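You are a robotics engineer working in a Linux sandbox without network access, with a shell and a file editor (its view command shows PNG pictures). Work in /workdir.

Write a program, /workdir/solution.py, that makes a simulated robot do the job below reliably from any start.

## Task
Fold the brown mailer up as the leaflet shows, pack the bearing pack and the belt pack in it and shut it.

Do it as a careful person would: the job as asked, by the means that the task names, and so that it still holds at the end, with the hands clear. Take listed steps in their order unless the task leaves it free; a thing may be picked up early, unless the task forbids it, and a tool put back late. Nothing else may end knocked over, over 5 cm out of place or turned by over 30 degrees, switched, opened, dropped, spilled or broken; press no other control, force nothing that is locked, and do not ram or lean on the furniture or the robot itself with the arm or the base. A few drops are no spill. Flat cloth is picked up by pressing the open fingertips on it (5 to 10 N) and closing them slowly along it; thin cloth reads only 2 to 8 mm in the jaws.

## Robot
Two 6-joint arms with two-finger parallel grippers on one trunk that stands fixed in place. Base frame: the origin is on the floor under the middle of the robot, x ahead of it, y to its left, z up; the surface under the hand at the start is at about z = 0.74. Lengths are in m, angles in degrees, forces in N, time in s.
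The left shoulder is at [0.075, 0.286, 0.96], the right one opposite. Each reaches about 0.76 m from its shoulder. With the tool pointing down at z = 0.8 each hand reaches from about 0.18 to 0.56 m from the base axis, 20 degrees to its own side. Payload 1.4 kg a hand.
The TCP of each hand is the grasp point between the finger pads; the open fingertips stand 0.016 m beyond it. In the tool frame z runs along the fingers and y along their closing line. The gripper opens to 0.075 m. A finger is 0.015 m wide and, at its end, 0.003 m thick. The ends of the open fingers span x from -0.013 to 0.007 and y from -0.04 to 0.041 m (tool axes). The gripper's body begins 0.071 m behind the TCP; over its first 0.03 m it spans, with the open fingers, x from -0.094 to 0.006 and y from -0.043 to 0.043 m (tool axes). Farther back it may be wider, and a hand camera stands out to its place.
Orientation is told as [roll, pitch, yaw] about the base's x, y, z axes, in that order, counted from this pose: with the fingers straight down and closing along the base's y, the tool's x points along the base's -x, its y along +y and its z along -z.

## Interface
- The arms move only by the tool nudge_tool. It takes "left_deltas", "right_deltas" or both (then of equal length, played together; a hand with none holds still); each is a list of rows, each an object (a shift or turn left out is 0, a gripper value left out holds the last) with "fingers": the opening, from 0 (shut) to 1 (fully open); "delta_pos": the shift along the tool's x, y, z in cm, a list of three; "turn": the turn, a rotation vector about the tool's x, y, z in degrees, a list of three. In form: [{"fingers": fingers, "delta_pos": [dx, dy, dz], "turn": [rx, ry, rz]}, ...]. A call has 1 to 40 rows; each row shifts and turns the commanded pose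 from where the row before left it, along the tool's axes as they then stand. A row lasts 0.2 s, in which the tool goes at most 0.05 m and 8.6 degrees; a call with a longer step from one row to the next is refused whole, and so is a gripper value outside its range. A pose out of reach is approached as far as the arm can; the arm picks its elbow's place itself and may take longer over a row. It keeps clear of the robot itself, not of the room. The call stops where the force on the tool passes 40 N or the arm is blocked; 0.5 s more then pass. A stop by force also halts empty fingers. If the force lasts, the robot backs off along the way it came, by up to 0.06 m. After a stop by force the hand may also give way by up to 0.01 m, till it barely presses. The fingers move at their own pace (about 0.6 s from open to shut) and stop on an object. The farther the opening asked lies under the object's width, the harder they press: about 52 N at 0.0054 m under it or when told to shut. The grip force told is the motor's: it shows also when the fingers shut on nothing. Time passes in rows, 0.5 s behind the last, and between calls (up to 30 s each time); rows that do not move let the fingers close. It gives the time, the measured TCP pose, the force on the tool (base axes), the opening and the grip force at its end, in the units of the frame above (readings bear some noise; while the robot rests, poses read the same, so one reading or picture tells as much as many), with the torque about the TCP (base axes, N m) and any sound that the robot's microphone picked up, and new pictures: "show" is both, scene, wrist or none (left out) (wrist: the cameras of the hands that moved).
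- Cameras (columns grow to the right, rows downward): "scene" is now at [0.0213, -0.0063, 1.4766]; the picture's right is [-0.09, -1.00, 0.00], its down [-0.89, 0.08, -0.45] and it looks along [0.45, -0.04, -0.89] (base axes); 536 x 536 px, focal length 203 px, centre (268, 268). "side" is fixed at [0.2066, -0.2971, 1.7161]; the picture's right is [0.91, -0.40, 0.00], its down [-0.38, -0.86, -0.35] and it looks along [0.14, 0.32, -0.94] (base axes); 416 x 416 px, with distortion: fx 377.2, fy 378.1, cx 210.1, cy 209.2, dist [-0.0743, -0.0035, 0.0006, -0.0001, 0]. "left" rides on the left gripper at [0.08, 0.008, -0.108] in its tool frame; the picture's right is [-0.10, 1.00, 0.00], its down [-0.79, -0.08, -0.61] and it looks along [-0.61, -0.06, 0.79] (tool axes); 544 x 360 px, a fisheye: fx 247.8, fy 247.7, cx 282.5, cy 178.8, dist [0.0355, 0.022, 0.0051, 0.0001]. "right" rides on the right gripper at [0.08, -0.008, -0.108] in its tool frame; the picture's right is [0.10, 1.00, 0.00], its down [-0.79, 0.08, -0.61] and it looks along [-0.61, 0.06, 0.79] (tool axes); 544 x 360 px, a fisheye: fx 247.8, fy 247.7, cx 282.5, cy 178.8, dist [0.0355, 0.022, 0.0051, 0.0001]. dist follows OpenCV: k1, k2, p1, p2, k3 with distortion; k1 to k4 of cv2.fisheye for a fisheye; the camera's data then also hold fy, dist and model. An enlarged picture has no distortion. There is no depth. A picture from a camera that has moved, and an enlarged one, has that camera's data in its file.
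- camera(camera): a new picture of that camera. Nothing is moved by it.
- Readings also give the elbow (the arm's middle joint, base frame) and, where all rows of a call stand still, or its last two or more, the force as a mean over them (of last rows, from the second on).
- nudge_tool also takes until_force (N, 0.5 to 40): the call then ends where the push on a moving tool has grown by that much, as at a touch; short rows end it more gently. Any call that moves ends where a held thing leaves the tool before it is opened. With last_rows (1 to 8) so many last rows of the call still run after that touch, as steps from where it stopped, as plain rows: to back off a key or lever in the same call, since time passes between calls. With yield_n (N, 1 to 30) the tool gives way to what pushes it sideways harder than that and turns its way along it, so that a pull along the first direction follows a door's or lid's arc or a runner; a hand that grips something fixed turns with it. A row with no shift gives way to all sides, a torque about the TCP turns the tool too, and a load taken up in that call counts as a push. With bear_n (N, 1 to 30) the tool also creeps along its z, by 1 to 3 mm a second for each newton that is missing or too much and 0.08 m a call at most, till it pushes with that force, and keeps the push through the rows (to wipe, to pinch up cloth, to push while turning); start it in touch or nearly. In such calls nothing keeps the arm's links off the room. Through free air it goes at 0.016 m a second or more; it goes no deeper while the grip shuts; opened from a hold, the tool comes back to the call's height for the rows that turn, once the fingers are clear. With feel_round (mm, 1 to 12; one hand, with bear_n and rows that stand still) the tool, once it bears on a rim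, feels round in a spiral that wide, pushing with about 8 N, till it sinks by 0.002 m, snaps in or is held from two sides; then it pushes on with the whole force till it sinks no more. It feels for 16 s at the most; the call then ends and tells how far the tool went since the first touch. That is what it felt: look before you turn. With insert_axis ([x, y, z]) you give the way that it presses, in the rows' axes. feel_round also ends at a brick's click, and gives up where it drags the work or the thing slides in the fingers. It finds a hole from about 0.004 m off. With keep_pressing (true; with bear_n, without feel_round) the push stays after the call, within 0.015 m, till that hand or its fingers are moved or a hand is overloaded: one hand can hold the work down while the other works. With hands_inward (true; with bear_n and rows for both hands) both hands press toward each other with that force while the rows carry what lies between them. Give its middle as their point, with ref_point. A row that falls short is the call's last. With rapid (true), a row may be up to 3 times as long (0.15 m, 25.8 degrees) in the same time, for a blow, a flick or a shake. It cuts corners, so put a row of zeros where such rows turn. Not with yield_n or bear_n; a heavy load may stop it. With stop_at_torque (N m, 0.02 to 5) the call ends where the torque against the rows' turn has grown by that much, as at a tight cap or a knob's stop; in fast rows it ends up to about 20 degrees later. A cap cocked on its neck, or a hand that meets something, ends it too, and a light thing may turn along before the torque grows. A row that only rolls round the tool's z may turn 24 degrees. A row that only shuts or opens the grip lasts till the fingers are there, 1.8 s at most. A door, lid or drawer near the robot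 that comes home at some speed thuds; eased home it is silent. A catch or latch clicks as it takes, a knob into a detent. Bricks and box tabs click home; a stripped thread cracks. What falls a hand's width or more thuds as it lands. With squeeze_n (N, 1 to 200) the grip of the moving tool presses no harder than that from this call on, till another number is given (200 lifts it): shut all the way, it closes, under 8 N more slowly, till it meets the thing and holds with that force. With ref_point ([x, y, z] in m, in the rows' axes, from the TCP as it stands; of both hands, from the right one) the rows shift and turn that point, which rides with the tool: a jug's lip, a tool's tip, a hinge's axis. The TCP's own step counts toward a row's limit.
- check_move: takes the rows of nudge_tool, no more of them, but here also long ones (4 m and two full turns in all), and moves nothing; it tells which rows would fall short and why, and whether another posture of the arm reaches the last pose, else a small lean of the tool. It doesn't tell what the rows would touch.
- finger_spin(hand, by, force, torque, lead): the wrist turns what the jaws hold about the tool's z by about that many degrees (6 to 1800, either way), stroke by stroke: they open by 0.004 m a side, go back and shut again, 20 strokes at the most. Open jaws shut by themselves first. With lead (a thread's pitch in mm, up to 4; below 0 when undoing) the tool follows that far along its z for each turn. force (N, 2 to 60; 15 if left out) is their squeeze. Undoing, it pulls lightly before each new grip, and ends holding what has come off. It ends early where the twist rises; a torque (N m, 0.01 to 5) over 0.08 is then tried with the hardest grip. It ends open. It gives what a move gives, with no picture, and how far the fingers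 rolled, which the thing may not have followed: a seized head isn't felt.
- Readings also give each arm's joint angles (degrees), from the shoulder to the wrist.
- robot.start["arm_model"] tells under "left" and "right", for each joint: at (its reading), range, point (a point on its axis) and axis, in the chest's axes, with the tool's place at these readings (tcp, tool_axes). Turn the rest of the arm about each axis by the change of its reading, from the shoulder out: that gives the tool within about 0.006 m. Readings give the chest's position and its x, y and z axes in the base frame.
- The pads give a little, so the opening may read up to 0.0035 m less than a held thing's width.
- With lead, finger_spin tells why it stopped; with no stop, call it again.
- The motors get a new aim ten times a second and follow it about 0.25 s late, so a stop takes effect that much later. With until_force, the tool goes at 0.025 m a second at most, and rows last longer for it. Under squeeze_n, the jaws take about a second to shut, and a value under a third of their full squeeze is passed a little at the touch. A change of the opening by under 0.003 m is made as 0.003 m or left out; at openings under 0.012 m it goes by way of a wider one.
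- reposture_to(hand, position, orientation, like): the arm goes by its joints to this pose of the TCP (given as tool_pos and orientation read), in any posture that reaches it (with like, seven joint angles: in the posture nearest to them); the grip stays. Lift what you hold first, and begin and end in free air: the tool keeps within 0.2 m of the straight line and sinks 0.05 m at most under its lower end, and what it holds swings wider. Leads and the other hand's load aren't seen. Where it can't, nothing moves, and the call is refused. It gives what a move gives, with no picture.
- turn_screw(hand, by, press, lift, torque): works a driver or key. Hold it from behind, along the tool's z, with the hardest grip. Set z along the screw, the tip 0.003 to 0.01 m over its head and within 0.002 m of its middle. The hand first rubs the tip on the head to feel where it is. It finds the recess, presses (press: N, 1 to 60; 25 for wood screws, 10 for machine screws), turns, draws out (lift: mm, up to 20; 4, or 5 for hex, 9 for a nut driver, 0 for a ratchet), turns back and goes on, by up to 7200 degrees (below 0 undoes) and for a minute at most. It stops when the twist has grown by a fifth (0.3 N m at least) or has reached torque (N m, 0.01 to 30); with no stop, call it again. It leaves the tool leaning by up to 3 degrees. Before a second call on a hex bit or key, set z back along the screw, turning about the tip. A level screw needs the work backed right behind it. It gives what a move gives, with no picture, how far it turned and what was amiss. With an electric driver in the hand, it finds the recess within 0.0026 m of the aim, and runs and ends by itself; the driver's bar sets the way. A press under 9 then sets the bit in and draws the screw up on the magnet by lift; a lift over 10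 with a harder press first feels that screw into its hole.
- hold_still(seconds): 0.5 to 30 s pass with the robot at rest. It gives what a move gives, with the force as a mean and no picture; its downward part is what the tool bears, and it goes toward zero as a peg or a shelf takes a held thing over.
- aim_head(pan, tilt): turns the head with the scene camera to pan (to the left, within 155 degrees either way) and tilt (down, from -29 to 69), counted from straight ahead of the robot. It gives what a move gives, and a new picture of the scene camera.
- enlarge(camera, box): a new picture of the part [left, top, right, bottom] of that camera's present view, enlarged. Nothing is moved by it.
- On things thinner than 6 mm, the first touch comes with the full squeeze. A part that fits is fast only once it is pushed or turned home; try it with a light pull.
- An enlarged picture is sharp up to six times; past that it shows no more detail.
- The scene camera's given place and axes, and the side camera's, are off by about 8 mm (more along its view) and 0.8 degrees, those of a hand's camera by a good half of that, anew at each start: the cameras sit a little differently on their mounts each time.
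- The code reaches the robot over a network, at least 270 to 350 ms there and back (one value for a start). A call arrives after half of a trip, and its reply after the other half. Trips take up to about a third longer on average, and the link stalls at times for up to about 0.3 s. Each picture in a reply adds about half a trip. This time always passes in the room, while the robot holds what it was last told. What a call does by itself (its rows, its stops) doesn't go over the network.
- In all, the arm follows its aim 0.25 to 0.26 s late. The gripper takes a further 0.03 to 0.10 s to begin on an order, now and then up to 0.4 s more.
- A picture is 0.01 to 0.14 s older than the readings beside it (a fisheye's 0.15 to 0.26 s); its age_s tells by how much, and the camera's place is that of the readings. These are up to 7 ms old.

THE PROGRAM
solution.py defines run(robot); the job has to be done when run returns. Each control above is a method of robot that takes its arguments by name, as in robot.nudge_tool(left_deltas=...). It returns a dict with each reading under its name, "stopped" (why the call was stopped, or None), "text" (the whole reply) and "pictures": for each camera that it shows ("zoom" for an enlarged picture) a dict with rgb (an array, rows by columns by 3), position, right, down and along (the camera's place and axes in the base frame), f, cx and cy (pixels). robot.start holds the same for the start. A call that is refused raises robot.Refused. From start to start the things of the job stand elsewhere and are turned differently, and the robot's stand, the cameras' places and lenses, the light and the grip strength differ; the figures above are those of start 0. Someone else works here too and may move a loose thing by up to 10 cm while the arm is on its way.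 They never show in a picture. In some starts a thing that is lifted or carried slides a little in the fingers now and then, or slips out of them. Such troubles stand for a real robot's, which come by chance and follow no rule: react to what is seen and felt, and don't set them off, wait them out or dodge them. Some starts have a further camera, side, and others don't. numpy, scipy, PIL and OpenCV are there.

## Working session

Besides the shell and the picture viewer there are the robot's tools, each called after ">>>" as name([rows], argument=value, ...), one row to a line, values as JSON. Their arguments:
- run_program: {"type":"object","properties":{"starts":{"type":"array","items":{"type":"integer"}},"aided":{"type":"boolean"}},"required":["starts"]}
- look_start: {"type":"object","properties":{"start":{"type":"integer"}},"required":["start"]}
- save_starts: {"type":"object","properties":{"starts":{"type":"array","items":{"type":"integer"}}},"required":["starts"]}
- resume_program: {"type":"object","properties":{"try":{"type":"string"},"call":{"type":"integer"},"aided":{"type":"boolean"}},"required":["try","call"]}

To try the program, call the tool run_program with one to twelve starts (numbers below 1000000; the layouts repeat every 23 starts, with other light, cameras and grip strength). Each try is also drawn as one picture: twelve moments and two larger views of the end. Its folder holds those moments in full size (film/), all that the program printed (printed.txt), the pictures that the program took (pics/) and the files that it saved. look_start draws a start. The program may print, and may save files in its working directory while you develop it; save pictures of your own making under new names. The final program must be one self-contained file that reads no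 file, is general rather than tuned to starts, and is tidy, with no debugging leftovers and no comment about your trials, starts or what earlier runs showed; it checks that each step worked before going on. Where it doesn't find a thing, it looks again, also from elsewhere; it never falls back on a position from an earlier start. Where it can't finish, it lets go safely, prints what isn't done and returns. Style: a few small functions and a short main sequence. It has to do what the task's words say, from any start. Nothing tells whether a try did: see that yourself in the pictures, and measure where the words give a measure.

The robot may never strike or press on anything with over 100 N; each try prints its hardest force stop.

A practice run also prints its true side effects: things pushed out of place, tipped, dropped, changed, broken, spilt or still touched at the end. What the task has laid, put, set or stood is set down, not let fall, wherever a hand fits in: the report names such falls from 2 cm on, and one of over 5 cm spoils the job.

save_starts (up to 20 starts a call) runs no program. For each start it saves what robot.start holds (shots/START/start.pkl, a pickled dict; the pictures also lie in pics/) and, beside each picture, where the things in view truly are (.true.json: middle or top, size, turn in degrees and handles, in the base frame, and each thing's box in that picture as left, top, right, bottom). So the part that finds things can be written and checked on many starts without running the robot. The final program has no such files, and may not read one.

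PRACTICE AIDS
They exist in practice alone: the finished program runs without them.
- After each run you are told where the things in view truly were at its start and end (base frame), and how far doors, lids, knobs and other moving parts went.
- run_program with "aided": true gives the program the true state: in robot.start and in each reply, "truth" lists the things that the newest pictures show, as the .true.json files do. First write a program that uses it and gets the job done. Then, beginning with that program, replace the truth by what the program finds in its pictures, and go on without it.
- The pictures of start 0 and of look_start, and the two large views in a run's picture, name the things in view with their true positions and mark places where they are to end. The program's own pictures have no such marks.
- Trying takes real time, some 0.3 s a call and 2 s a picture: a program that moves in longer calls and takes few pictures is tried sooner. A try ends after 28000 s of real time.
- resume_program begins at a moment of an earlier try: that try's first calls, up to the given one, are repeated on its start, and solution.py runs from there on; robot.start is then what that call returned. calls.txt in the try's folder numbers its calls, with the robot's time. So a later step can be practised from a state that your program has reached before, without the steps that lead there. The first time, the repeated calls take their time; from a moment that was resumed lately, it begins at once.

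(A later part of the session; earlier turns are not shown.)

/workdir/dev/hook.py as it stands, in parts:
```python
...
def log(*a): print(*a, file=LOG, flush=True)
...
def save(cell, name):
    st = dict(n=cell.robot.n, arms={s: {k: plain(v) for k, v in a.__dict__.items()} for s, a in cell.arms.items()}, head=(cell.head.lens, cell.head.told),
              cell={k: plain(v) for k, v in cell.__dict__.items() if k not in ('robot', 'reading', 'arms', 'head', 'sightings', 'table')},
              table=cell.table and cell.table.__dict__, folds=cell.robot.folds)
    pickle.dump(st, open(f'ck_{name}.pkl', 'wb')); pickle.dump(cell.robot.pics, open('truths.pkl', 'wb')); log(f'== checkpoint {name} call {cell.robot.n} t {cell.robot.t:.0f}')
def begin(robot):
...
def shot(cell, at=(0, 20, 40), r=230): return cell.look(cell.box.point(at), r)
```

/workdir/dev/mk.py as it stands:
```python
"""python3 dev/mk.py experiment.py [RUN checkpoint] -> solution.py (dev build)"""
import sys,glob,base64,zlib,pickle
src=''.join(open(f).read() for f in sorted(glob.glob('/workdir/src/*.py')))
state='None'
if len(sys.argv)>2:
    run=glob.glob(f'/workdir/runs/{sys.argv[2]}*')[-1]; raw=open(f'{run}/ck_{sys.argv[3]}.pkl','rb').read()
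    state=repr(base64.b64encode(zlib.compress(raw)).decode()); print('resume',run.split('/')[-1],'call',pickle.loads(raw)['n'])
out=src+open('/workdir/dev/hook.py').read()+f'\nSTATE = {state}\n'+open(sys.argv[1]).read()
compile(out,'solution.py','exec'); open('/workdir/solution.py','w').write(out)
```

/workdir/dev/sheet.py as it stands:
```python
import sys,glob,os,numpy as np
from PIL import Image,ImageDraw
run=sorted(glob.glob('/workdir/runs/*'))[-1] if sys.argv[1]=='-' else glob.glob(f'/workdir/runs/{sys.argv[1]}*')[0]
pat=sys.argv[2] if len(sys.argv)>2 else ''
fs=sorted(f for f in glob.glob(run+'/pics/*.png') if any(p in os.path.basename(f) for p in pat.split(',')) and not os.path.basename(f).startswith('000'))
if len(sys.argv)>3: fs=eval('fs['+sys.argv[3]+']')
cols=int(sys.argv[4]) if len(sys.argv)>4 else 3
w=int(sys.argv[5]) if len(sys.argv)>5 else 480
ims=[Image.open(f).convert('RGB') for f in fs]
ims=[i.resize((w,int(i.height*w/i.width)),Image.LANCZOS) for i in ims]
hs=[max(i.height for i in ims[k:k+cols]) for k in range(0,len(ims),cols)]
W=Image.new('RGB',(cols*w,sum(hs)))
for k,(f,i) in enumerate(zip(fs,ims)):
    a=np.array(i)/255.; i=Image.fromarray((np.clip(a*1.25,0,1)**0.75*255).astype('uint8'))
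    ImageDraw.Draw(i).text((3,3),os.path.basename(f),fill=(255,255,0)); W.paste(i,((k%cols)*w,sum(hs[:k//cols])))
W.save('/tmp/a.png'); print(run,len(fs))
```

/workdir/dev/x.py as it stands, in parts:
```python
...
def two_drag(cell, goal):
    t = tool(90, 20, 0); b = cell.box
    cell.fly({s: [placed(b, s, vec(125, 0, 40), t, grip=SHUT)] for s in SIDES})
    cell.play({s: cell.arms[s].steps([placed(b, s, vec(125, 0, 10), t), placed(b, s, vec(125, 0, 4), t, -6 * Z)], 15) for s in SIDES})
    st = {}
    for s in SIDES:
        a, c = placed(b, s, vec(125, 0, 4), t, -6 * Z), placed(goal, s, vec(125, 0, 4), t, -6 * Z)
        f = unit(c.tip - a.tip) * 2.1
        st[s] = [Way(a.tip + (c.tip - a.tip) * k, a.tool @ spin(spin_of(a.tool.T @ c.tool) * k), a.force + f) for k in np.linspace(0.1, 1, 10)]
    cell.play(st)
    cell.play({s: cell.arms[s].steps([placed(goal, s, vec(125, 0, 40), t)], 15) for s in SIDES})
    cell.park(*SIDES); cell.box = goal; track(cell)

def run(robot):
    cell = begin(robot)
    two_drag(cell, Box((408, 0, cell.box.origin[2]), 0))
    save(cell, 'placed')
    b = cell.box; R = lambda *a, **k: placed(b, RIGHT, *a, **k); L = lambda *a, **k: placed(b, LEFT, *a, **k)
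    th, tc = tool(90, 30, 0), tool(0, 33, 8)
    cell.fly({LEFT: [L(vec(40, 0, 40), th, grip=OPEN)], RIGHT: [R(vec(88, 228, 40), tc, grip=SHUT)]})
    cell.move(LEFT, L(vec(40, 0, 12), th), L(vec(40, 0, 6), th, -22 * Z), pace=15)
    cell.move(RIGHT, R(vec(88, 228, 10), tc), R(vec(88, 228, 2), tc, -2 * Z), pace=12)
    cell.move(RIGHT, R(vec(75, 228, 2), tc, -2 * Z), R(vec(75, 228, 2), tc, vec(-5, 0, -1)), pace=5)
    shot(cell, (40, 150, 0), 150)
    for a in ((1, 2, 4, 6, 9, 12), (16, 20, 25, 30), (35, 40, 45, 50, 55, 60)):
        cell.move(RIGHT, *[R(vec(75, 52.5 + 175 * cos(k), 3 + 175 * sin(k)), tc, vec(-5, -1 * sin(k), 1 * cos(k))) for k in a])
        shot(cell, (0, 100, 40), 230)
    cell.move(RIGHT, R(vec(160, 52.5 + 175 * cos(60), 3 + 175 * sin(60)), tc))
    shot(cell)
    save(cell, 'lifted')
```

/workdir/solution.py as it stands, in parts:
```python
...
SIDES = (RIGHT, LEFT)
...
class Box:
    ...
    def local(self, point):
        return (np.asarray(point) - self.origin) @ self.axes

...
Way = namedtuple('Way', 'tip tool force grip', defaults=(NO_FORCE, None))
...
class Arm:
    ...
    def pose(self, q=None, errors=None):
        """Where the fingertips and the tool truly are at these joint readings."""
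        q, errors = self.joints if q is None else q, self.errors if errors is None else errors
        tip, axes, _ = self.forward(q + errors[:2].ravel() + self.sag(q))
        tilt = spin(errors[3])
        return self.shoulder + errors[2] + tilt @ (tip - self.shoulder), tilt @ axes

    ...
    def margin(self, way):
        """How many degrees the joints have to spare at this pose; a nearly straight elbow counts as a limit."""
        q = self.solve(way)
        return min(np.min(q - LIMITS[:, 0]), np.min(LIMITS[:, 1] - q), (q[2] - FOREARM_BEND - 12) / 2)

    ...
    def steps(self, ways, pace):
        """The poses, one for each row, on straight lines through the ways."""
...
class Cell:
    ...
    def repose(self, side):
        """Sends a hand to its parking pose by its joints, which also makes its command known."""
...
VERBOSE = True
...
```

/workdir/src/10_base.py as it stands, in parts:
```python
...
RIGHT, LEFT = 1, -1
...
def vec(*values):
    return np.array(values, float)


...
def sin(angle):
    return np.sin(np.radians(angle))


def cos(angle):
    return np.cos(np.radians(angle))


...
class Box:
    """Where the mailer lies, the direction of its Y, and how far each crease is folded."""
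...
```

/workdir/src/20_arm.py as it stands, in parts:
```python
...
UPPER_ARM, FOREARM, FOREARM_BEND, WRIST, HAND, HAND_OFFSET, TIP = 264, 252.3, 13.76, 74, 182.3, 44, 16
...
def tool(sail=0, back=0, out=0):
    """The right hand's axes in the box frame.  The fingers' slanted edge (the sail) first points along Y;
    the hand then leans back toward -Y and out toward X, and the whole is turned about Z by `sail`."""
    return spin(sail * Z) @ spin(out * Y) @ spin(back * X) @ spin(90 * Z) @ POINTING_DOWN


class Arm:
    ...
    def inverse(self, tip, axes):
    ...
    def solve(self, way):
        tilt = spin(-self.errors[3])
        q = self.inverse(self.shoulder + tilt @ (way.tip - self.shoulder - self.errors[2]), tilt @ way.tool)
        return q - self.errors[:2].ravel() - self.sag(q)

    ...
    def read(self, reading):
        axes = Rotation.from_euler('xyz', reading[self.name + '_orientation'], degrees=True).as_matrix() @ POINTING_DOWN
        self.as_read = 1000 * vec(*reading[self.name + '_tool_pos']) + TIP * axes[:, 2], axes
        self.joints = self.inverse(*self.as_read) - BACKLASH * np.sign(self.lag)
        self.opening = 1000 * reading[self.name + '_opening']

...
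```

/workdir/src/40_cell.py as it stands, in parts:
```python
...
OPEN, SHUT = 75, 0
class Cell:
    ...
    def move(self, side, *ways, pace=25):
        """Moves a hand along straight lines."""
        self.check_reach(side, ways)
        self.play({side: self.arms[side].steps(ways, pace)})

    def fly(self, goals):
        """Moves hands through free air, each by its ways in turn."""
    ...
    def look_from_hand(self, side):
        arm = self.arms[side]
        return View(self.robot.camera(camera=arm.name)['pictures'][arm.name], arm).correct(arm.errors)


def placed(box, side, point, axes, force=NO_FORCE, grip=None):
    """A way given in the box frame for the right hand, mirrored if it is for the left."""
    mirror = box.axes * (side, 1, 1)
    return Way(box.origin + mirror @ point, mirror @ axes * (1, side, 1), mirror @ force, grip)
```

```bash
cd /workdir; cat > dev/l.sh <<'EOF'
#!/bin/bash
# log of the newest run, and a sheet of its zoom pictures
d=$(ls -d /workdir/runs/* | tail -1); cat $d/log.txt | cut -c1-230; python3 /workdir/dev/sheet.py - "${1:-zoom}" "${2:-:}" "${3:-3}" "${4:-480}"
EOF
chmod +x dev/l.sh; dev/l.sh
```

```text
28 53s r aim [125.  -0.  40.] err [ 2.6  1.2 -3.5] F [ 4. -5.  1.] o 0.0
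28 53s l aim [-125.    0.   40.] err [ 3.  -1.8 -2.4] F [-1. -8.  1.] o 0.0
29 55s r aim [125.  -0.   4.] err [ 6.6 -6.4 -0. ] F [-1.  3. 15.] o 0.0
29 55s l aim [-125.    0.    4.] err [ 1.3 -9.3 -0.8] F [ 1.  2. 13.] o 0.0
30 58s r aim [150. -27.   4.] err [-4.1  4.3 -0.6] F [-6.  6.  6.] o 0.0
30 58s l aim [-97. -63.   4.] err [-8.1  6.6 -0.5] F [-3.  8.  7.] o 0.0
31 60s r aim [150. -27.  40.] err [-1.1  4.  -2. ] F [-0. -1. -3.] o 0.0
31 60s l aim [-97. -63.  40.] err [0.8 3.6 3.1] F [-1.  1. -3.] o 0.0
32 63s r aim [ 350. -183.  190.] err [-1.3 -2.4  0.4] F [-2.  5.  2.] o 0.0
32 63s l aim [-244. -269.  190.] err [-0.9  1.4  2.1] F [2. 4. 2.] o 0.0
  [33] TRUE [0.425, 0.004, 0.742] -4.0 tilt 0 
  seen [422.2   8.7 739.9] -2.8 {} 290 0.30
== checkpoint placed call 33 t 63
34 68s l aim [-40.  -0.  40.] err [ 0.9 -0.2  1.1] F [-3. -7.  1.] o 74.9
34 68s r aim [ 88. 228.  40.] err [ 2.1 -3.   0.5] F [  6. -10.   1.] o 0.0
  !! 35 stopped in row 5 (left hand): the force on the tool passed its limit at 40 N (the readings are from after the stop); the commanded pose is now the measured one []
/workdir/runs/018_start21 1
```

View /tmp/a.png

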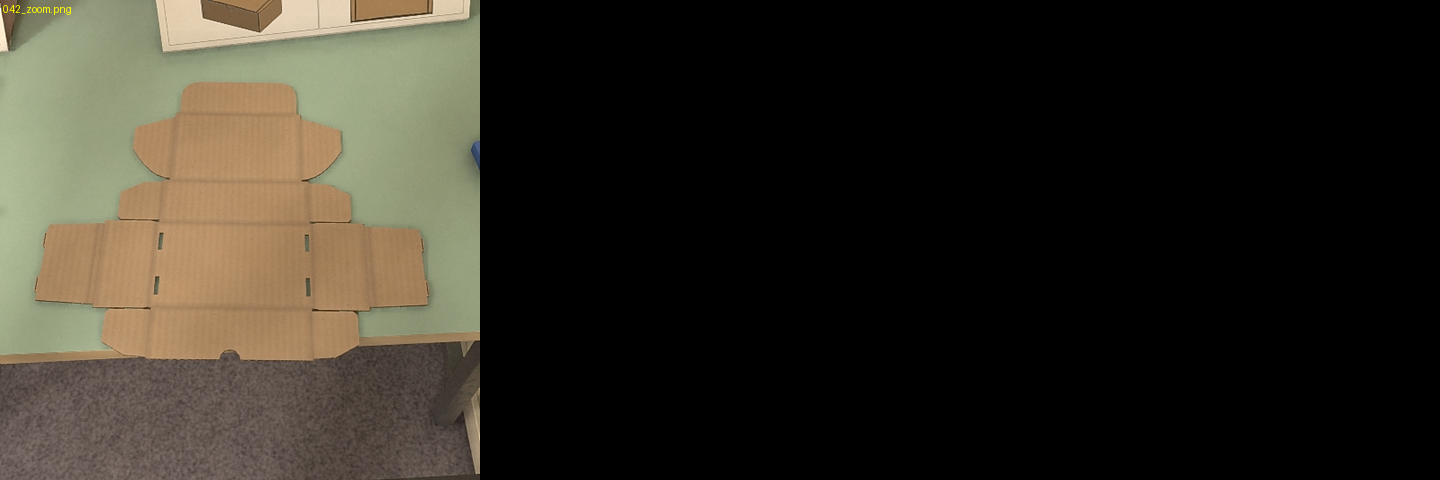

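```bash
cd /workdir; python3 - <<'EOF'
s=open('dev/x.py').read()
a,b=s.split('def run(robot):')
a=a.replace("placed(b, s, vec(125, 0, 10), t), placed","placed(b, s, vec(125, 0, 10), t), placed(b, s, vec(125, 0, 3), t), placed")
open('dev/common.py','w').write(a)
b=b.replace("    two_drag(cell, Box((408, 0, cell.box.origin[2]), 0))\n    save(cell, 'placed')\n","").replace("L(vec(40, 0, 6), th, -22 * Z)","L(vec(40, 0, 5), th), L(vec(40, 0, 5), th, -15 * Z)").replace("R(vec(88, 228, 2), tc, -2 * Z), pace","R(vec(88, 228, 3), tc), R(vec(88, 228, 2), tc, -2 * Z), pace")
open('dev/x.py','w').write('def run(robot):'+b)
m=open('dev/mk.py').read().replace("+open(sys.argv[1]).read()","+open('/workdir/dev/common.py').read()+open(sys.argv[1]).read()")
open('dev/mk.py','w').write(m)
EOF
python3 dev/mk.py dev/x.py 018 placed
```

```text
resume 018_start21 call 33
```

>>> resume_program(try="018_start21", call=33, aided=true)

```text
start 21: the program ran to its end; ended at 86 s after 13 calls; force stops 0; side effects: spares box is still touched; picture: runs/019_start21/film.png
truly, at the start (base frame, m): brown mailer middle [0.459, 0.015, 0.741], turned -99.0 degrees; bearing pack middle [0.484, 0.314, 0.748], turned -34.0 degrees; brown mailer inside top [0.463, 0.014, 0.743], turned -99.0 degrees; belt pack middle [0.551, -0.329, 0.748], turned 99.0 degrees; brown mailer left front ear middle [0.398, 0.134, 0.741], turned to -0.0 degrees (shut 90.0, open 0.0); brown mailer front wall middle [0.379, 0.028, 0.741], turned to 0.0 degrees (shut 90.0, open 0.0); brown mailer right front ear middle [0.363, -0.079, 0.741], turned to -0.0 degrees (shut 90.0, open 0.0); brown mailer left outer wall middle [0.478, 0.131, 0.741], turned to -0.0 degrees (shut 90.0, open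 0.0); brown mailer left wall top middle [0.484, 0.163, 0.741], turned to 0.0 degrees (shut 90.0, open 0.0); brown mailer left inner wall middle [0.489, 0.194, 0.741], turned to 0.0 degrees (shut 90.0, open 0.0); brown mailer right wall top middle [0.435, -0.133, 0.741], turned to 0.0 degrees (shut 90.0, open 0.0); brown mailer right inner wall middle [0.43, -0.165, 0.741], turned to 0.0 degrees (shut 90.0, open 0.0); brown mailer right outer wall middle [0.44, -0.101, 0.741], turned to -0.0 degrees (shut 90.0, open 0.0); brown mailer left back ear middle [0.556, 0.108, 0.741], turned to 0.0 degrees (shut 90.0, open 0.0); brown mailer right back ear middle [0.521, -0.105, 0.741], turned to 0.0 degrees (shut 90.0, open 0.0); brown mailer back wall middle [0.54, 0.002, 0.741], turned to -0.0 degrees (shut 90.0, open 0.0)
truly, at the end (base frame, m): brown mailer middle [0.429, 0.002, 0.741], turned -91.0 degrees; bearing pack middle [0.484, 0.314, 0.748], turned -34.0 degrees; brown mailer inside top [0.433, 0.002, 0.743], turned -91.0 degrees; belt pack middle [0.551, -0.329, 0.748], turned 99.0 degrees; brown mailer left outer wall middle [0.431, 0.12, 0.742], turned to 0.1 degrees (shut 90.0, open 0.0); brown mailer left front ear middle [0.351, 0.112, 0.742], turned to 0.1 degrees (shut 90.0, open 0.0); brown mailer front wall middle [0.347, 0.004, 0.742], turned to 0.1 degrees (shut 90.0, open 0.0); brown mailer left wall top middle [0.432, 0.152, 0.742], turned to 0.7 degrees (shut 90.0, open 0.0); brown mailer left back ear middle [0.511, 0.109, 0.742], turned to 0.1 degrees (shut 90.0, open 0.0); brown mailer back wall middle [0.51, 0.001, 0.742], turned to 0.1 degrees (shut 90.0, open 0.0); brown mailer left inner wall middle [0.432, 0.184, 0.742], turned to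 -0.0 degrees (shut 90.0, open 0.0); brown mailer right outer wall middle [0.426, -0.115, 0.742], turned to 0.5 degrees (shut 90.0, open 0.0); brown mailer right back ear middle [0.506, -0.107, 0.742], turned to 0.0 degrees (shut 90.0, open 0.0); brown mailer left lid wing middle [0.592, 0.097, 0.742], turned to 0.1 degrees (shut 90.0, open 0.0); brown mailer lid middle [0.59, -0.001, 0.742], turned to -0.1 degrees (shut 90.0, open 0.0); brown mailer right front ear middle [0.346, -0.104, 0.742], turned to 0.0 degrees (shut 90.0, open 0.0)
truly, parts that move: brown mailer left front ear turns from 90 (shut) to 0 (open) degrees: -0 at the start, -0 to 0.1 on the way, 0.1 at the end; brown mailer front wall turns from 90 (shut) to 0 (open) degrees: 0 at the start, 0 to 0.1 on the way, 0.1 at the end; brown mailer right front ear turns from 90 (shut) to 0 (open) degrees: -0 at the start, -0 to -0 on the way, 0 at the end; brown mailer left outer wall turns from 90 (shut) to 0 (open) degrees: -0 at the start, -0.1 to 0.1 on the way, 0.1 at the end; brown mailer left wall top turns from 90 (shut) to 0 (open) degrees: 0 at the start, 0 to 0.7 on the way, 0.7 at the end; brown mailer left inner wall turns from 90 (shut) to 0 (open) degrees: 0 at the start, 0 to 0 on the way, -0 at the end; brown mailer right wall top turns from 90 (shut) to 0 (open) degrees: 0 at the start, 0 to 0.8 on the way, 0.8 at the end; brown mailer right inner wall turns from 90 (shut) to 0 (open) degrees: 0 at the start, 0 to 0 on the way, -0 at the end
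```

```bash
cd /workdir; dev/l.sh
```

```text
34 68s l aim [-40.  -0.  40.] err [0.9 0.3 1.4] F [-3. -6.  1.] o 74.9
34 68s r aim [ 88. 228.  40.] err [ 1.7 -3.8 -0.6] F [  5. -11.   0.] o 0.0
35 70s l aim [-40.  -0.   5.] err [ -6.2 -13.7  -3.8] F [-1. -1. 26.] o 74.2
36 72s r aim [ 88. 228.   2.] err [ 1.2 -4.6  1.2] F [ 1. -0.  8.] o 0.0
37 74s r aim [ 75. 228.   2.] err [-10.1  -3.7   3.8] F [ 8. -9.  3.] o 0.0
  [38] TRUE [0.428, 0.003, 0.741] -2.0 tilt 0 
39 77s r aim [ 75. 224.  39.] err [-50.7  -3.5   7.9] F [-7. 13. -3.] o 0.0
  [40] TRUE [0.428, 0.002, 0.741] -1.0 tilt 0 
41 80s r aim [ 75. 204.  90.] err [-48.5  -3.9   9.1] F [-6. 13. -2.] o 0.0
  [42] TRUE [0.428, 0.002, 0.741] -1.0 tilt 0 
43 82s r aim [ 75. 140. 155.] err [-46.1  -8.8   5.4] F [-6. 11.  1.] o 0.0
  [44] TRUE [0.428, 0.002, 0.741] -1.0 tilt 0 
45 85s r aim [160. 140. 155.] err [ 1.1 -2.5 -6.2] F [-3.  9.  0.] o 0.0
  [46] TRUE [0.428, 0.002, 0.741] -1.0 tilt 0 
== checkpoint lifted call 46 t 85
/workdir/runs/019_start21 6
```

View /tmp/a.png

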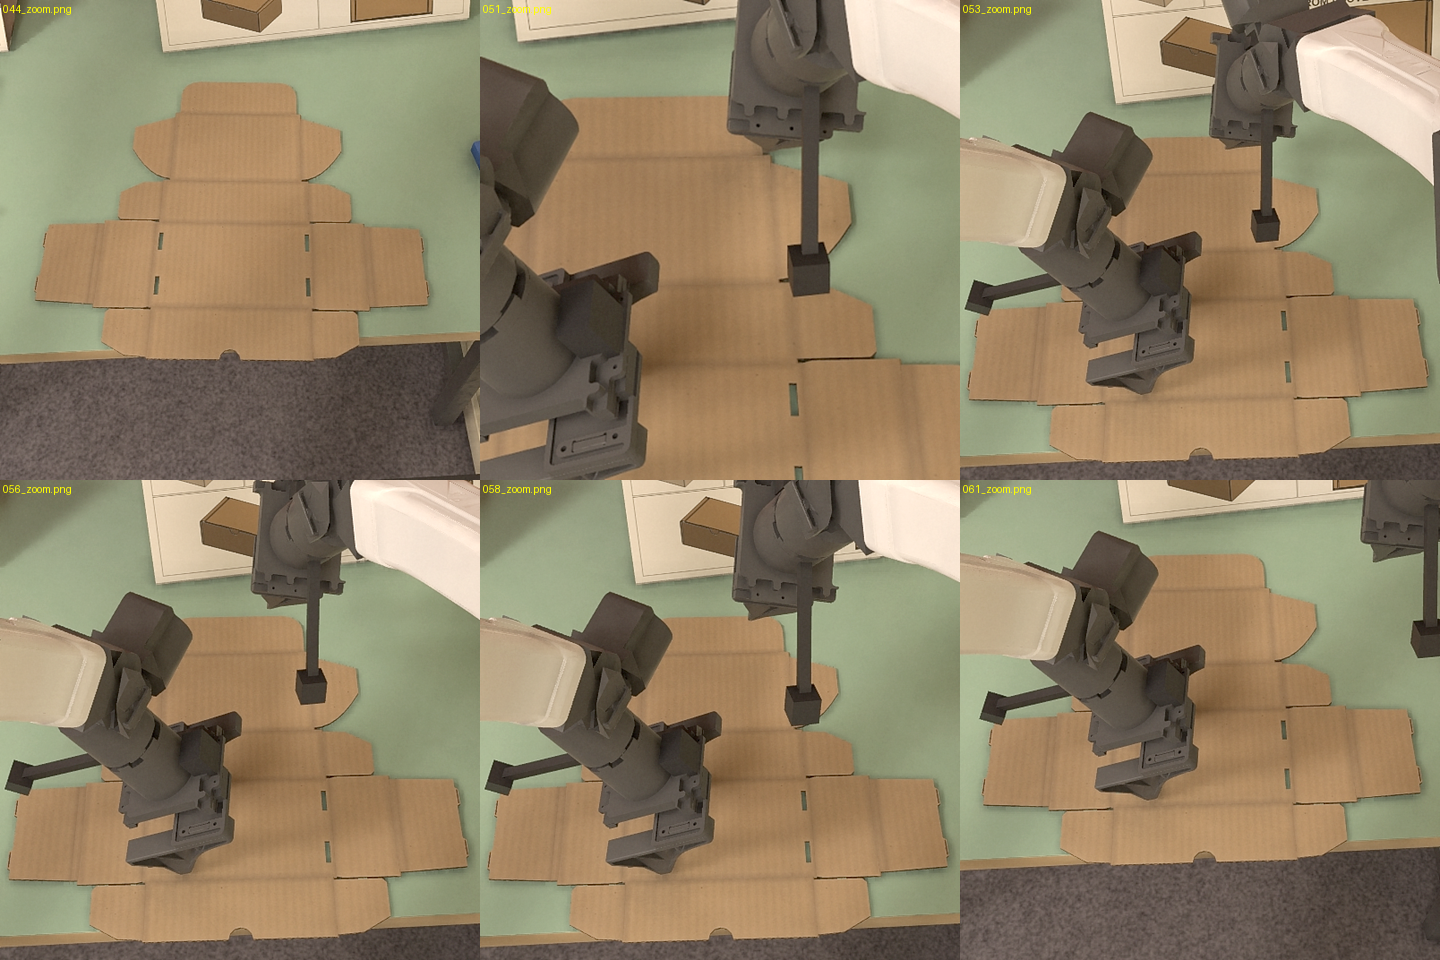

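```bash
cd /workdir; cat > dev/x.py <<'EOF'
def J(cell, s):
    a = cell.arms[s]; p, ax = a.command
    log('     q-aim', a.joints - a.solve(a.aim), 'told-q', a.inverse(p + TIP * ax[:, 2], ax) - a.joints, 'lag', a.lag)
def run(robot):
    cell = begin(robot)
    b = cell.box; R = lambda *a, **k: placed(b, RIGHT, *a, **k); L = lambda *a, **k: placed(b, LEFT, *a, **k)
    th, tc = tool(90, 30, 0), tool(0, 30, 5)
    cell.fly({LEFT: [L(vec(40, 0, 40), th, grip=40)], RIGHT: [R(vec(88, 228, 40), tc, grip=SHUT)]})
    for z, f in ((12, 0), (5, 0), (0, 0), (5, 4), (5, 8), (5, 15)):
        cell.move(LEFT, L(vec(40, 0, z), th, -f * Z), pace=15); J(cell, LEFT)
    for x, z, f in ((88, 10, (0, 0, 0)), (88, -2, (0, 0, 0)), (88, 0, (0, 0, -5)), (78, 0, (-2, 0, -5)), (70, 0, (-2, 0, -5)), (72, 0, (-7, 0, -4))):
        cell.move(RIGHT, R(vec(x, 228, z), tc, vec(*f)), pace=6); J(cell, RIGHT)
    cell.look_from_hand(RIGHT)
    for a in ((0, 1, 2, 3), (4, 6, 9, 12), (16, 20, 25, 30), (35, 40, 45, 50, 55, 60)):
        cell.move(RIGHT, *[R(vec(75, 52.5 + 175 * cos(k), 3 + 175 * sin(k)), tc, vec(-6, -1 * sin(k), 1 * cos(k))) for k in a]); J(cell, RIGHT)
        cell.look_from_hand(RIGHT)
    cell.move(RIGHT, R(vec(160, 52.5 + 175 * cos(60), 3 + 175 * sin(60)), tc))
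    shot(cell)
    save(cell, 'lifted')
EOF
python3 dev/mk.py dev/x.py 018 placed
```

```text
resume 018_start21 call 33
```

>>> resume_program(try="018_start21", call=33, aided=true)

```text
start 21: the program crashed; ended at 64 s after 0 calls; force stops 0; side effects: none; picture: runs/020_start21/film.png
truly, at the start (base frame, m): brown mailer middle [0.459, 0.015, 0.741], turned -99.0 degrees; bearing pack middle [0.484, 0.314, 0.748], turned -34.0 degrees; brown mailer inside top [0.463, 0.014, 0.743], turned -99.0 degrees; belt pack middle [0.551, -0.329, 0.748], turned 99.0 degrees; brown mailer left front ear middle [0.398, 0.134, 0.741], turned to -0.0 degrees (shut 90.0, open 0.0); brown mailer front wall middle [0.379, 0.028, 0.741], turned to 0.0 degrees (shut 90.0, open 0.0); brown mailer right front ear middle [0.363, -0.079, 0.741], turned to -0.0 degrees (shut 90.0, open 0.0); brown mailer left outer wall middle [0.478, 0.131, 0.741], turned to -0.0 degrees (shut 90.0, open 0.0); brown mailer left wall top middle [0.484, 0.163, 0.741], turned to 0.0 degrees (shut 90.0, open 0.0); brown mailer left inner wall middle [0.489, 0.194, 0.741], turned to 0.0 degrees (shut 90.0, open 0.0); brown mailer right wall top middle [0.435, -0.133, 0.741], turned to 0.0 degrees (shut 90.0, open 0.0); brown mailer right inner wall middle [0.43, -0.165, 0.741], turned to 0.0 degrees (shut 90.0, open 0.0); brown mailer right outer wall middle [0.44, -0.101, 0.741], turned to -0.0 degrees (shut 90.0, open 0.0); brown mailer left back ear middle [0.556, 0.108, 0.741], turned to 0.0 degrees (shut 90.0, open 0.0); brown mailer right back ear middle [0.521, -0.105, 0.741], turned to 0.0 degrees (shut 90.0, open 0.0); brown mailer back wall middle [0.54,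 0.002, 0.741], turned to -0.0 degrees (shut 90.0, open 0.0)
truly, at the end (base frame, m): brown mailer middle [0.425, 0.004, 0.742], turned -94.0 degrees; bearing pack middle [0.484, 0.314, 0.748], turned -34.0 degrees; brown mailer inside top [0.429, 0.004, 0.743], turned -94.0 degrees; belt pack middle [0.551, -0.329, 0.748], turned 99.0 degrees; brown mailer left front ear middle [0.352, 0.117, 0.742], turned to 0.0 degrees (shut 90.0, open 0.0); brown mailer right inner wall middle [0.413, -0.177, 0.742], turned to -0.0 degrees (shut 90.0, open 0.0); brown mailer right front ear middle [0.338, -0.099, 0.742], turned to 0.0 degrees (shut 90.0, open 0.0); brown mailer left inner wall middle [0.437, 0.185, 0.742], turned to -0.0 degrees (shut 90.0, open 0.0); brown mailer right wall top middle [0.415, -0.146, 0.742], turned to 0.8 degrees (shut 90.0, open 0.0); brown mailer left wall top middle [0.435, 0.153, 0.742], turned to 0.7 degrees (shut 90.0, open 0.0); brown mailer left outer wall middle [0.432, 0.121, 0.742], turned to -0.0 degrees (shut 90.0, open 0.0); brown mailer right outer wall middle [0.417, -0.113, 0.742], turned to -0.0 degrees (shut 90.0, open 0.0); silicone sock middle [0.423, 0.498, 0.75], turned -90.0 degrees; brown mailer front wall middle [0.344, 0.009, 0.742], turned to 0.1 degrees (shut 90.0, open 0.0); brown mailer right back ear middle [0.498, -0.109, 0.742], turned to 0.0 degrees (shut 90.0, open 0.0); brown mailer left back ear middle [0.512, 0.106, 0.742], turned to 0.0 degrees (shut 90.0, open 0.0)
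truly, parts that move: brown mailer left front ear turns from 90 (shut) to 0 (open) degrees: -0 at the start, -0 to -0 on the way, 0 at the end; brown mailer front wall turns from 90 (shut) to 0 (open) degrees: 0 at the start, 0 to 0.1 on the way, 0.1 at the end; brown mailer right front ear turns from 90 (shut) to 0 (open) degrees: -0 at the start, -0 to -0 on the way, 0 at the end; brown mailer left outer wall turns from 90 (shut) to 0 (open) degrees: -0 at the start, -0 to -0 on the way, -0 at the end; brown mailer left wall top turns from 90 (shut) to 0 (open) degrees: 0 at the start, 0 to 0.7 on the way, 0.7 at the end; brown mailer left inner wall turns from 90 (shut) to 0 (open) degrees: 0 at the start, 0 to 0 on the way, -0 at the end; brown mailer right wall top turns from 90 (shut) to 0 (open) degrees: 0 at the start, 0 to 0.8 on the way, 0.8 at the end; brown mailer right inner wall turns from 90 (shut) to 0 (open) degrees: 0 at the start, 0 to 0 on the way, -0 at the end
Traceback (most recent call last):
  File "solution.py", line 693, in run
    cell.fly({LEFT: [L(vec(40, 0, 40), th, grip=40)], RIGHT: [R(vec(88, 228, 40), tc, grip=SHUT)]})
    ~~~~~~~~^^^^^^^^^^^^^^^^^^^^^^^^^^^^^^^^^^^^^^^^^^^^^^^^^^^^^^^^^^^^^^^^^^^^^^^^^^^^^^^^^^^^^^^
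  File "solution.py", line 503, in fly
    self.check_reach(side, ways)
    ~~~~~~~~~~~~~~~~^^^^^^^^^^^^
  File "solution.py", line 492, in check_reach
    raise Failed(f'the {self.arms[side].name} hand cannot reach its work')
<run_path>.Failed: the right hand cannot reach its work
```

```bash
cd /workdir; dev/l.sh right,zoom -6:
```

```text
/workdir/runs/020_start21 1
```

View /tmp/a.png

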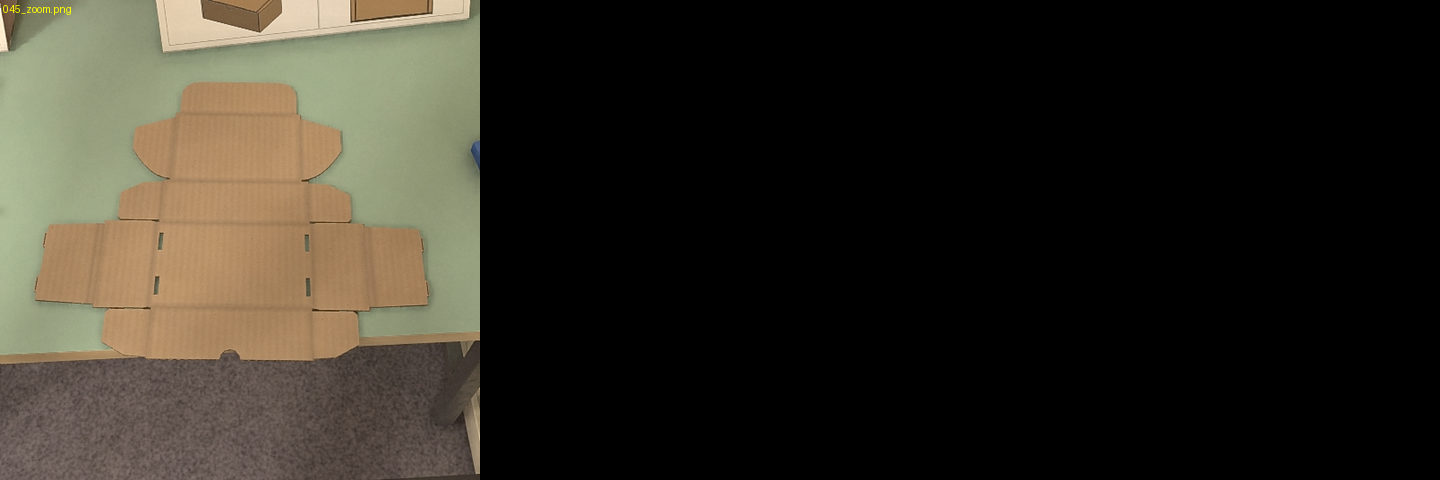

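```bash
cd /workdir; cat >> dev/mk.py <<'EOF'
if len(sys.argv)>2:
    import os,types,traceback; os.chdir('/tmp'); g={}; exec(compile(out,'solution.py','exec'),g)
    worst=[99,None]
    def play(self,steps,**kw):
        for s,st in steps.items():
            a=self.arms[s]
            for w in st:
                m=a.margin(w)
                if m<worst[0]: worst[:]=m,(a.name,self.box.local(w.tip).round())
            a.aim=st[-1]; a.joints=a.solve(a.aim)
            g_=[w.grip for w in st if w.grip is not None]
            if g_: a.opening=g_[-1]
    def check(self,side,ways):
        for w in ways:
            m=self.arms[side].margin(w)
            if m<2: print('UNREACHABLE',self.arms[side].name,self.box.local(w.tip).round(),self.arms[side].solve(w).round(), 'line',[f.lineno for f in traceback.extract_stack() if f.filename=='solution.py'])
    C=g['Cell']; C.play=play; C.check_reach=check; C.look=C.look_from_hand=lambda *a,**k:None; g['track']=g['save']=g['J']=lambda *a,**k:None; g['Arm'].learn_lag=lambda *a:None
    try: g['run'](types.SimpleNamespace(start={},Refused=Exception))
    except Exception: print('DRY:',traceback.format_exc()[-500:])
    print('dry run: worst margin',worst)
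EOF
sed -i 's/tool(0, 30, 5)/tool(0, 34, 5)/' dev/x.py; python3 dev/mk.py dev/x.py 018 placed
```

```text
resume 018_start21 call 33
dry run: worst margin [np.float64(6.490401237320473), ('right', array([ 70., 228.,   0.]))]
```

>>> resume_program(try="018_start21", call=33, aided=true)

```text
start 21: the program ran to its end; ended at 99 s after 24 calls; force stops 0; side effects: spares box is still touched; picture: runs/021_start21/film.png
truly, at the start (base frame, m): brown mailer middle [0.459, 0.015, 0.741], turned -99.0 degrees; bearing pack middle [0.484, 0.314, 0.748], turned -34.0 degrees; brown mailer inside top [0.463, 0.014, 0.743], turned -99.0 degrees; belt pack middle [0.551, -0.329, 0.748], turned 99.0 degrees; brown mailer left front ear middle [0.398, 0.134, 0.741], turned to -0.0 degrees (shut 90.0, open 0.0); brown mailer front wall middle [0.379, 0.028, 0.741], turned to 0.0 degrees (shut 90.0, open 0.0); brown mailer right front ear middle [0.363, -0.079, 0.741], turned to -0.0 degrees (shut 90.0, open 0.0); brown mailer left outer wall middle [0.478, 0.131, 0.741], turned to -0.0 degrees (shut 90.0, open 0.0); brown mailer left wall top middle [0.484, 0.163, 0.741], turned to 0.0 degrees (shut 90.0, open 0.0); brown mailer left inner wall middle [0.489, 0.194, 0.741], turned to 0.0 degrees (shut 90.0, open 0.0); brown mailer right wall top middle [0.435, -0.133, 0.741], turned to 0.0 degrees (shut 90.0, open 0.0); brown mailer right inner wall middle [0.43, -0.165, 0.741], turned to 0.0 degrees (shut 90.0, open 0.0); brown mailer right outer wall middle [0.44, -0.101, 0.741], turned to -0.0 degrees (shut 90.0, open 0.0); brown mailer left back ear middle [0.556, 0.108, 0.741], turned to 0.0 degrees (shut 90.0, open 0.0); brown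 mailer right back ear middle [0.521, -0.105, 0.741], turned to 0.0 degrees (shut 90.0, open 0.0); brown mailer back wall middle [0.54, 0.002, 0.741], turned to -0.0 degrees (shut 90.0, open 0.0)
truly, at the end (base frame, m): brown mailer middle [0.428, 0.007, 0.741], turned -89.0 degrees; bearing pack middle [0.484, 0.314, 0.748], turned -34.0 degrees; brown mailer inside top [0.432, 0.007, 0.743], turned -89.0 degrees; belt pack middle [0.551, -0.329, 0.748], turned 99.0 degrees; brown mailer left outer wall middle [0.426, 0.125, 0.742], turned to 0.1 degrees (shut 90.0, open 0.0); brown mailer back wall middle [0.51, 0.008, 0.742], turned to 0.1 degrees (shut 90.0, open 0.0); brown mailer left back ear middle [0.507, 0.116, 0.742], turned to 0.2 degrees (shut 90.0, open 0.0); brown mailer front wall middle [0.347, 0.006, 0.742], turned to 0.1 degrees (shut 90.0, open 0.0); brown mailer left wall top middle [0.426, 0.157, 0.742], turned to 0.6 degrees (shut 90.0, open 0.0); brown mailer left front ear middle [0.346, 0.114, 0.742], turned to 0.1 degrees (shut 90.0, open 0.0); brown mailer left inner wall middle [0.426, 0.189, 0.742], turned to -0.0 degrees (shut 90.0, open 0.0); brown mailer lid middle [0.589, 0.009, 0.742], turned to -0.1 degrees (shut 90.0, open 0.0); brown mailer right outer wall middle [0.429, -0.11, 0.742], turned to 0.2 degrees (shut 90.0, open 0.0); brown mailer left lid wing middle [0.589, 0.107, 0.742], turned to 0.0 degrees (shut 90.0, open 0.0); brown mailer right back ear middle [0.509, -0.1, 0.742], turned to 0.0 degrees (shut 90.0, open 0.0); brown mailer right front ear middle [0.349, -0.102, 0.742], turned to 0.0 degrees (shut 90.0, open 0.0)
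truly, parts that move: brown mailer left front ear turns from 90 (shut) to 0 (open) degrees: -0 at the start, -0 to 0.2 on the way, 0.1 at the end; brown mailer front wall turns from 90 (shut) to 0 (open) degrees: 0 at the start, 0 to 0.1 on the way, 0.1 at the end; brown mailer right front ear turns from 90 (shut) to 0 (open) degrees: -0 at the start, -0 to -0 on the way, 0 at the end; brown mailer left outer wall turns from 90 (shut) to 0 (open) degrees: -0 at the start, -0 to 0.1 on the way, 0.1 at the end; brown mailer left wall top turns from 90 (shut) to 0 (open) degrees: 0 at the start, 0 to 0.7 on the way, 0.6 at the end; brown mailer left inner wall turns from 90 (shut) to 0 (open) degrees: 0 at the start, 0 to 0 on the way, -0 at the end; brown mailer right wall top turns from 90 (shut) to 0 (open) degrees: 0 at the start, 0 to 0.8 on the way, 0.8 at the end; brown mailer right inner wall turns from 90 (shut) to 0 (open) degrees: 0 at the start, 0 to 0 on the way, -0 at the end
```

```bash
cd /workdir; dev/l.sh right,zoom -6:
```

```text
34 68s l aim [-40.  -0.  40.] err [0.5 0.3 1. ] F [-3. -6.  1.] o 40.0
34 68s r aim [ 88. 228.  40.] err [ 2.2 -3.1  0.2] F [  5. -10.   1.] o 0.0
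35 69s l aim [-40.  -0.  12.] err [-1.9 -6.4 -2.3] F [0. 0. 2.] o 40.0
     q-aim [ 0.1 -0.1  0.6  0.5 -0.2 -0.2] told-q [ 0.2  1.5  0.6 -1.6 -0.9 -1. ] lag [ 0.3  1.4  1.2 -1.1 -1.  -1.1]
36 70s l aim [-40.  -0.   5.] err [1.6 1.3 3.4] F [-4. -7.  2.] o 40.0
     q-aim [ 0.1 -0.2 -0.6  0.5  0.   0.4] told-q [ 0.2  1.6 -0.7 -1.6  1.   0.7] lag [ 0.3  1.4 -1.3 -1.1  1.   1.1]
37 72s l aim [-40.  -0.   0.] err [2.7 3.1 7.1] F [1. 4. 7.] o 40.0
     q-aim [ 0.2 -0.8 -0.5  0.3  0.1  0.5] told-q [ 0.1  2.2  1.7 -1.4  0.9 -1.6] lag [ 0.3  1.4  1.2 -1.1  1.  -1.1]
38 73s l aim [-40.  -0.   5.] err [1.4 3.  1.2] F [3. 3. 8.] o 40.0
     q-aim [-0.3  0.  -0.1 -0.6 -0.7 -0.4] told-q [-0.1  3.1  2.5  2.9  0.9 -0.7] lag [-0.4  1.4  1.2  0.8 -1.1 -1.1]
39 74s l aim [-40.  -0.   5.] err [ 1.4  0.9 -0.2] F [ 2.  6. 14.] o 39.6
     q-aim [-0.2 -0.   0.5 -1.1 -0.8 -0.1] told-q [0.5 4.8 3.  4.8 4.2 1.3] lag [0.3 1.4 1.2 0.8 1.  1.1]
40 76s l aim [-40.  -0.   5.] err [ 0.3 -1.  -2.7] F [ 1. -0. 20.] o 40.0
     q-aim [-0.2  0.5 -0.1 -0.2 -0.6  0.2] told-q [0.5 7.1 3.1 6.4 6.3 1. ] lag [ 0.3  1.4 -1.3  0.8  1.   1.1]
41 78s r aim [ 88. 228.  10.] err [-0.9 -1.8  3.6] F [ 1. -1.  3.] o 0.0
     q-aim [ 0.1 -0.6  0.3  0.5 -0.3  0.1] told-q [ 0.3  1.9  0.6 -1.1 -0.8  0.8] lag [ 0.3  1.3  0.9 -0.5 -1.   0.9]
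42 79s r aim [ 88. 228.  -2.] err [-0.4 -1.6  6.1] F [ 3. -4.  5.] o 0.0
     q-aim [ 0.1 -1.   0.5  0.6  0.1  0.2] told-q [ 0.2  2.3  0.4 -1.1  1.   0.7] lag [ 0.3  1.3  0.9 -0.5  1.1  0.9]
43 81s r aim [ 88. 228.   0.] err [ 0.1 -2.9  1.7] F [  4. -10.   9.] o 0.0
     q-aim [ 0.1 -0.2 -0.4  1.3  0.1  0. ] told-q [ 0.2  4.4  0.9  3.3  0.5 -1. ] lag [ 0.3  1.3 -1.5  0.8  1.1 -0.8]
44 82s r aim [ 78. 228.   0.] err [ 7.  -3.3  1.8] F [  9. -13.   9.] o 0.0
     q-aim [-0.2 -0.1 -0.9  2.5  0.7 -0.5] told-q [ 1.7  4.1  1.1  0.7 -2.5  1.8] lag [ 0.4  1.3 -1.5  0.8  1.1  0.9]
45 84s r aim [ 70. 228.   0.] err [14.7 -3.2  1.9] F [ 10. -10.   9.] o 0.0
     q-aim [-0.7 -0.5 -0.1  2.7  1.2 -1. ] told-q [ 2.2  4.6  0.4  0.5 -3.   2.3] lag [ 0.4  1.3 -1.5  0.8  1.1  0.9]
46 85s r aim [ 72. 228.   0.] err [-25.1  -6.2   5.7] F [2. 4. 3.] o 0.0
     q-aim [ 1.4 -0.4 -0.1 -0.7 -2.9  0.6] told-q [ 2.8  1.1  1.6 -1.7 -6.8  2.3] lag [ 0.4 -1.   0.9 -0.5 -1.   0.9]
  [47] TRUE [0.428, 0.007, 0.741] 1.0 tilt 0 
48 88s r aim [ 75. 227.  12.] err [-61.5  -2.6  16.8] F [ 1. -0. -4.] o 0.0
     q-aim [ 3.   0.8 -3.  -3.3 -6.8  1.6] told-q [-0.3 -2.9  0.3 -0.7  0.9 -0.6] lag [-0.6 -1.  -1.5  0.8  1.1 -0.8]
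  [49] TRUE [0.428, 0.007, 0.741] 1.0 tilt 0 
50 90s r aim [ 75. 224.  39.] err [-63.5  -5.8  13.3] F [-4. 10. -2.] o 0.0
     q-aim [ 3.3  0.4 -1.3 -4.5 -6.8  2. ] told-q [ 0.4 -2.4  1.   0.7  0.8  0.7] lag [ 0.4 -1.   0.9  0.8  1.1  0.9]
  [51] TRUE [0.428, 0.007, 0.741] 1.0 tilt 0 
52 93s r aim [ 75. 204.  90.] err [-62.3  -6.1  12.6] F [-6. 13.  0.] o 0.0
     q-aim [ 3.2  0.6 -1.6 -4.2 -7.1  1.7] told-q [ 0.5 -2.4  1.5  0.8  1.   1. ] lag [ 0.4 -1.   0.9  0.8  1.1  0.9]
  [53] TRUE [0.428, 0.007, 0.741] 1.0 tilt 0 
54 96s r aim [ 75. 140. 155.] err [-55.2 -11.7   7.3] F [-6. 11.  1.] o 0.0
     q-aim [ 3.1  0.1 -0.1 -4.1 -7.   1.8] told-q [ 0.3 -1.5  0.1 -0.4  0.8  0.9] lag [ 0.4 -1.   0.9 -0.5  1.1  0.9]
  [55] TRUE [0.428, 0.007, 0.741] 1.0 tilt 0 
56 98s r aim [160. 140. 155.] err [-2.  -1.5 -6.9] F [-4. 10.  0.] o 0.0
  [57] TRUE [0.428, 0.007, 0.741] 1.0 tilt 0 
== checkpoint lifted call 57 t 98
/workdir/runs/021_start21 6
```

View /tmp/a.png

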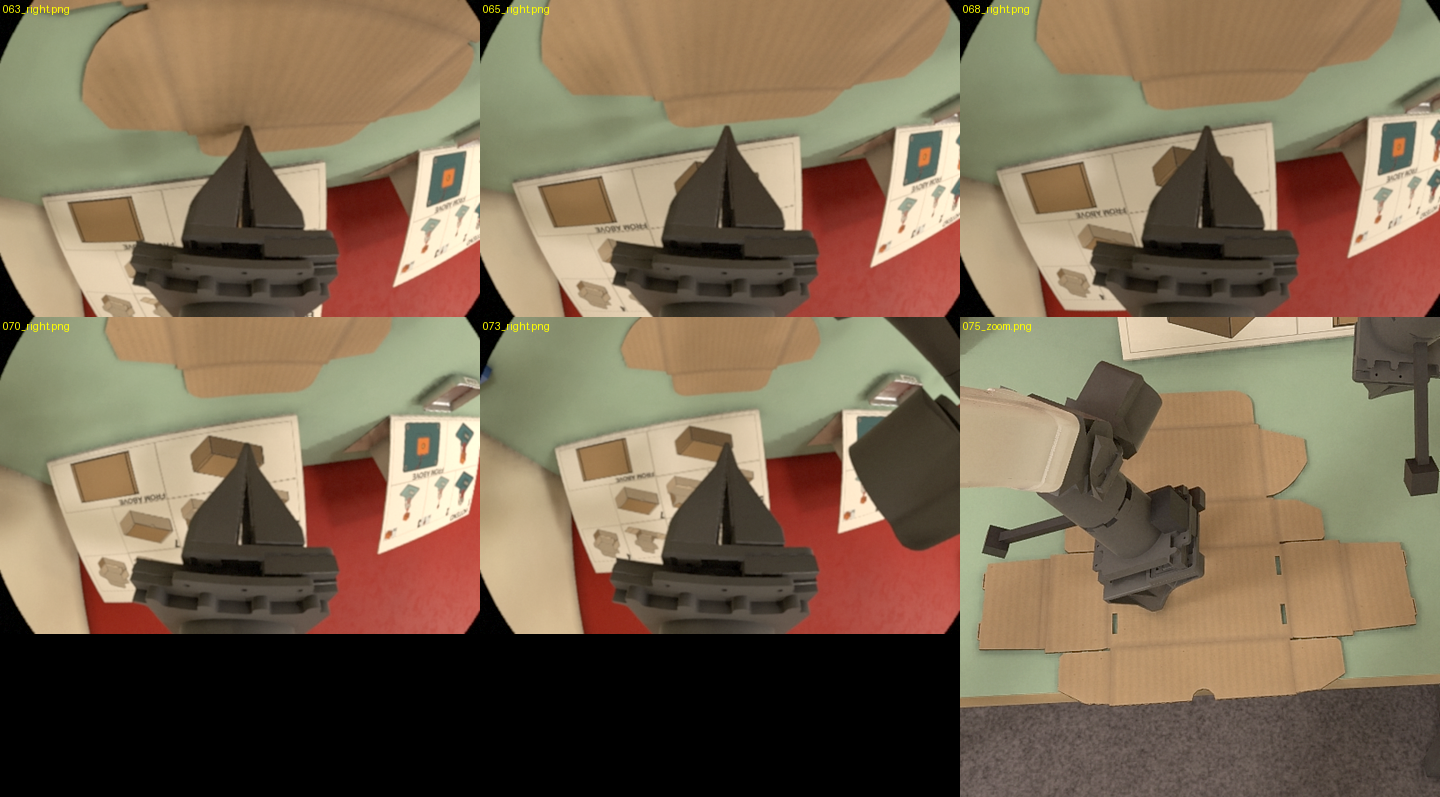

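```bash
cd /workdir; cat > dev/x.py <<'EOF'
def run(robot):
    global VERBOSE; VERBOSE = False
    cell = begin(robot); rng = np.random.default_rng(1); D = []
    for s in SIDES: cell.repose(s)
    def rnd(s):
        a = cell.arms[s]
        while 1:
            w = placed(Box((0, 0, 740), 0), s, vec(rng.uniform(170, 300), rng.uniform(250, 600), rng.uniform(130, 180)), tool(rng.uniform(0, 100), rng.uniform(-5, 40), rng.uniform(-5, 35)))
            if a.margin(w) > 8: return w
    for k in range(14):
        ws = {s: rnd(s) for s in SIDES}; sg = {s: rng.choice([-1, 1], 6) for s in SIDES}
        for flip in (1, -1):
            for back in (3.5, 0):
                cell.fly({s: [Way(*cell.arms[s].pose(cell.arms[s].solve(ws[s]) - flip * sg[s] * back * vec(1, .8, .8, 1.3, 1.3, 1.3)))] for s in SIDES})
            for s in SIDES:
                a = cell.arms[s]; p, ax = a.command
                D.append((s, flip * sg[s], a.inverse(*a.as_read), a.inverse(p + TIP * ax[:, 2], ax), a.solve(a.aim), vec(*cell.reading[a.name + '_force'])))
    pickle.dump(D, open('fric.pkl', 'wb'))
EOF
python3 dev/mk.py dev/x.py; grep -n "^def run" -A28 runs/014_start21/solution.py | head -40
```

```text
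218:def run(robot):
219-    d=D2(robot); d.box(); V=d.V; P=d.P
220-    d.hold('left',-40,0,d.F([0.5,0,-1],[0,-1,0]),f=0)
221-    R=d.F([-0.14,0,-1],[0,-1,0])
222-    z=d.catch('right',208,0,-1,0,R)
223-    def arc(a0,a1):
224-        w=[]
225-        for a in np.radians(np.arange(a0,a1+1,6)):
226-            w.append((P(149+57*np.cos(a),0,z+58*np.sin(a)),None,V(-8*np.cos(a)-4*np.sin(a),0,-8*np.sin(a)+4*np.cos(a)*min(1,a*3))))
227-        d.move(right=w,step=0.01); d.look('right')
228-    arc(6,60)
229-    d.move(right=[(P(190,0,70),),(P(230,0,70),),(P(230,0,30),)]); d.look('right')
230-    R=d.F([-0.7,0,-1],[0,-1,0])
231-    d.move(right=[(P(225,0,6),R),(P(190,0,6),R)]); d.look('right')
232-    for x,zz in [(180,25),(160,35),(140,40),(120,45),(100,45),(80,45),(60,40)]:
233-        d.to('right',P(x,0,zz),R,step=0.01); d.look('right')
234-        if x in (140,100,60): d.shot(P(100,0,0),60)
235-        d.to('right',P(190,0,6),step=0.02,quiet=True); d.look('right')
236-    robot.hold_still(seconds=20)
237-    d.look('right')
238-    d.shot(d.P(100,0,0),60)
```

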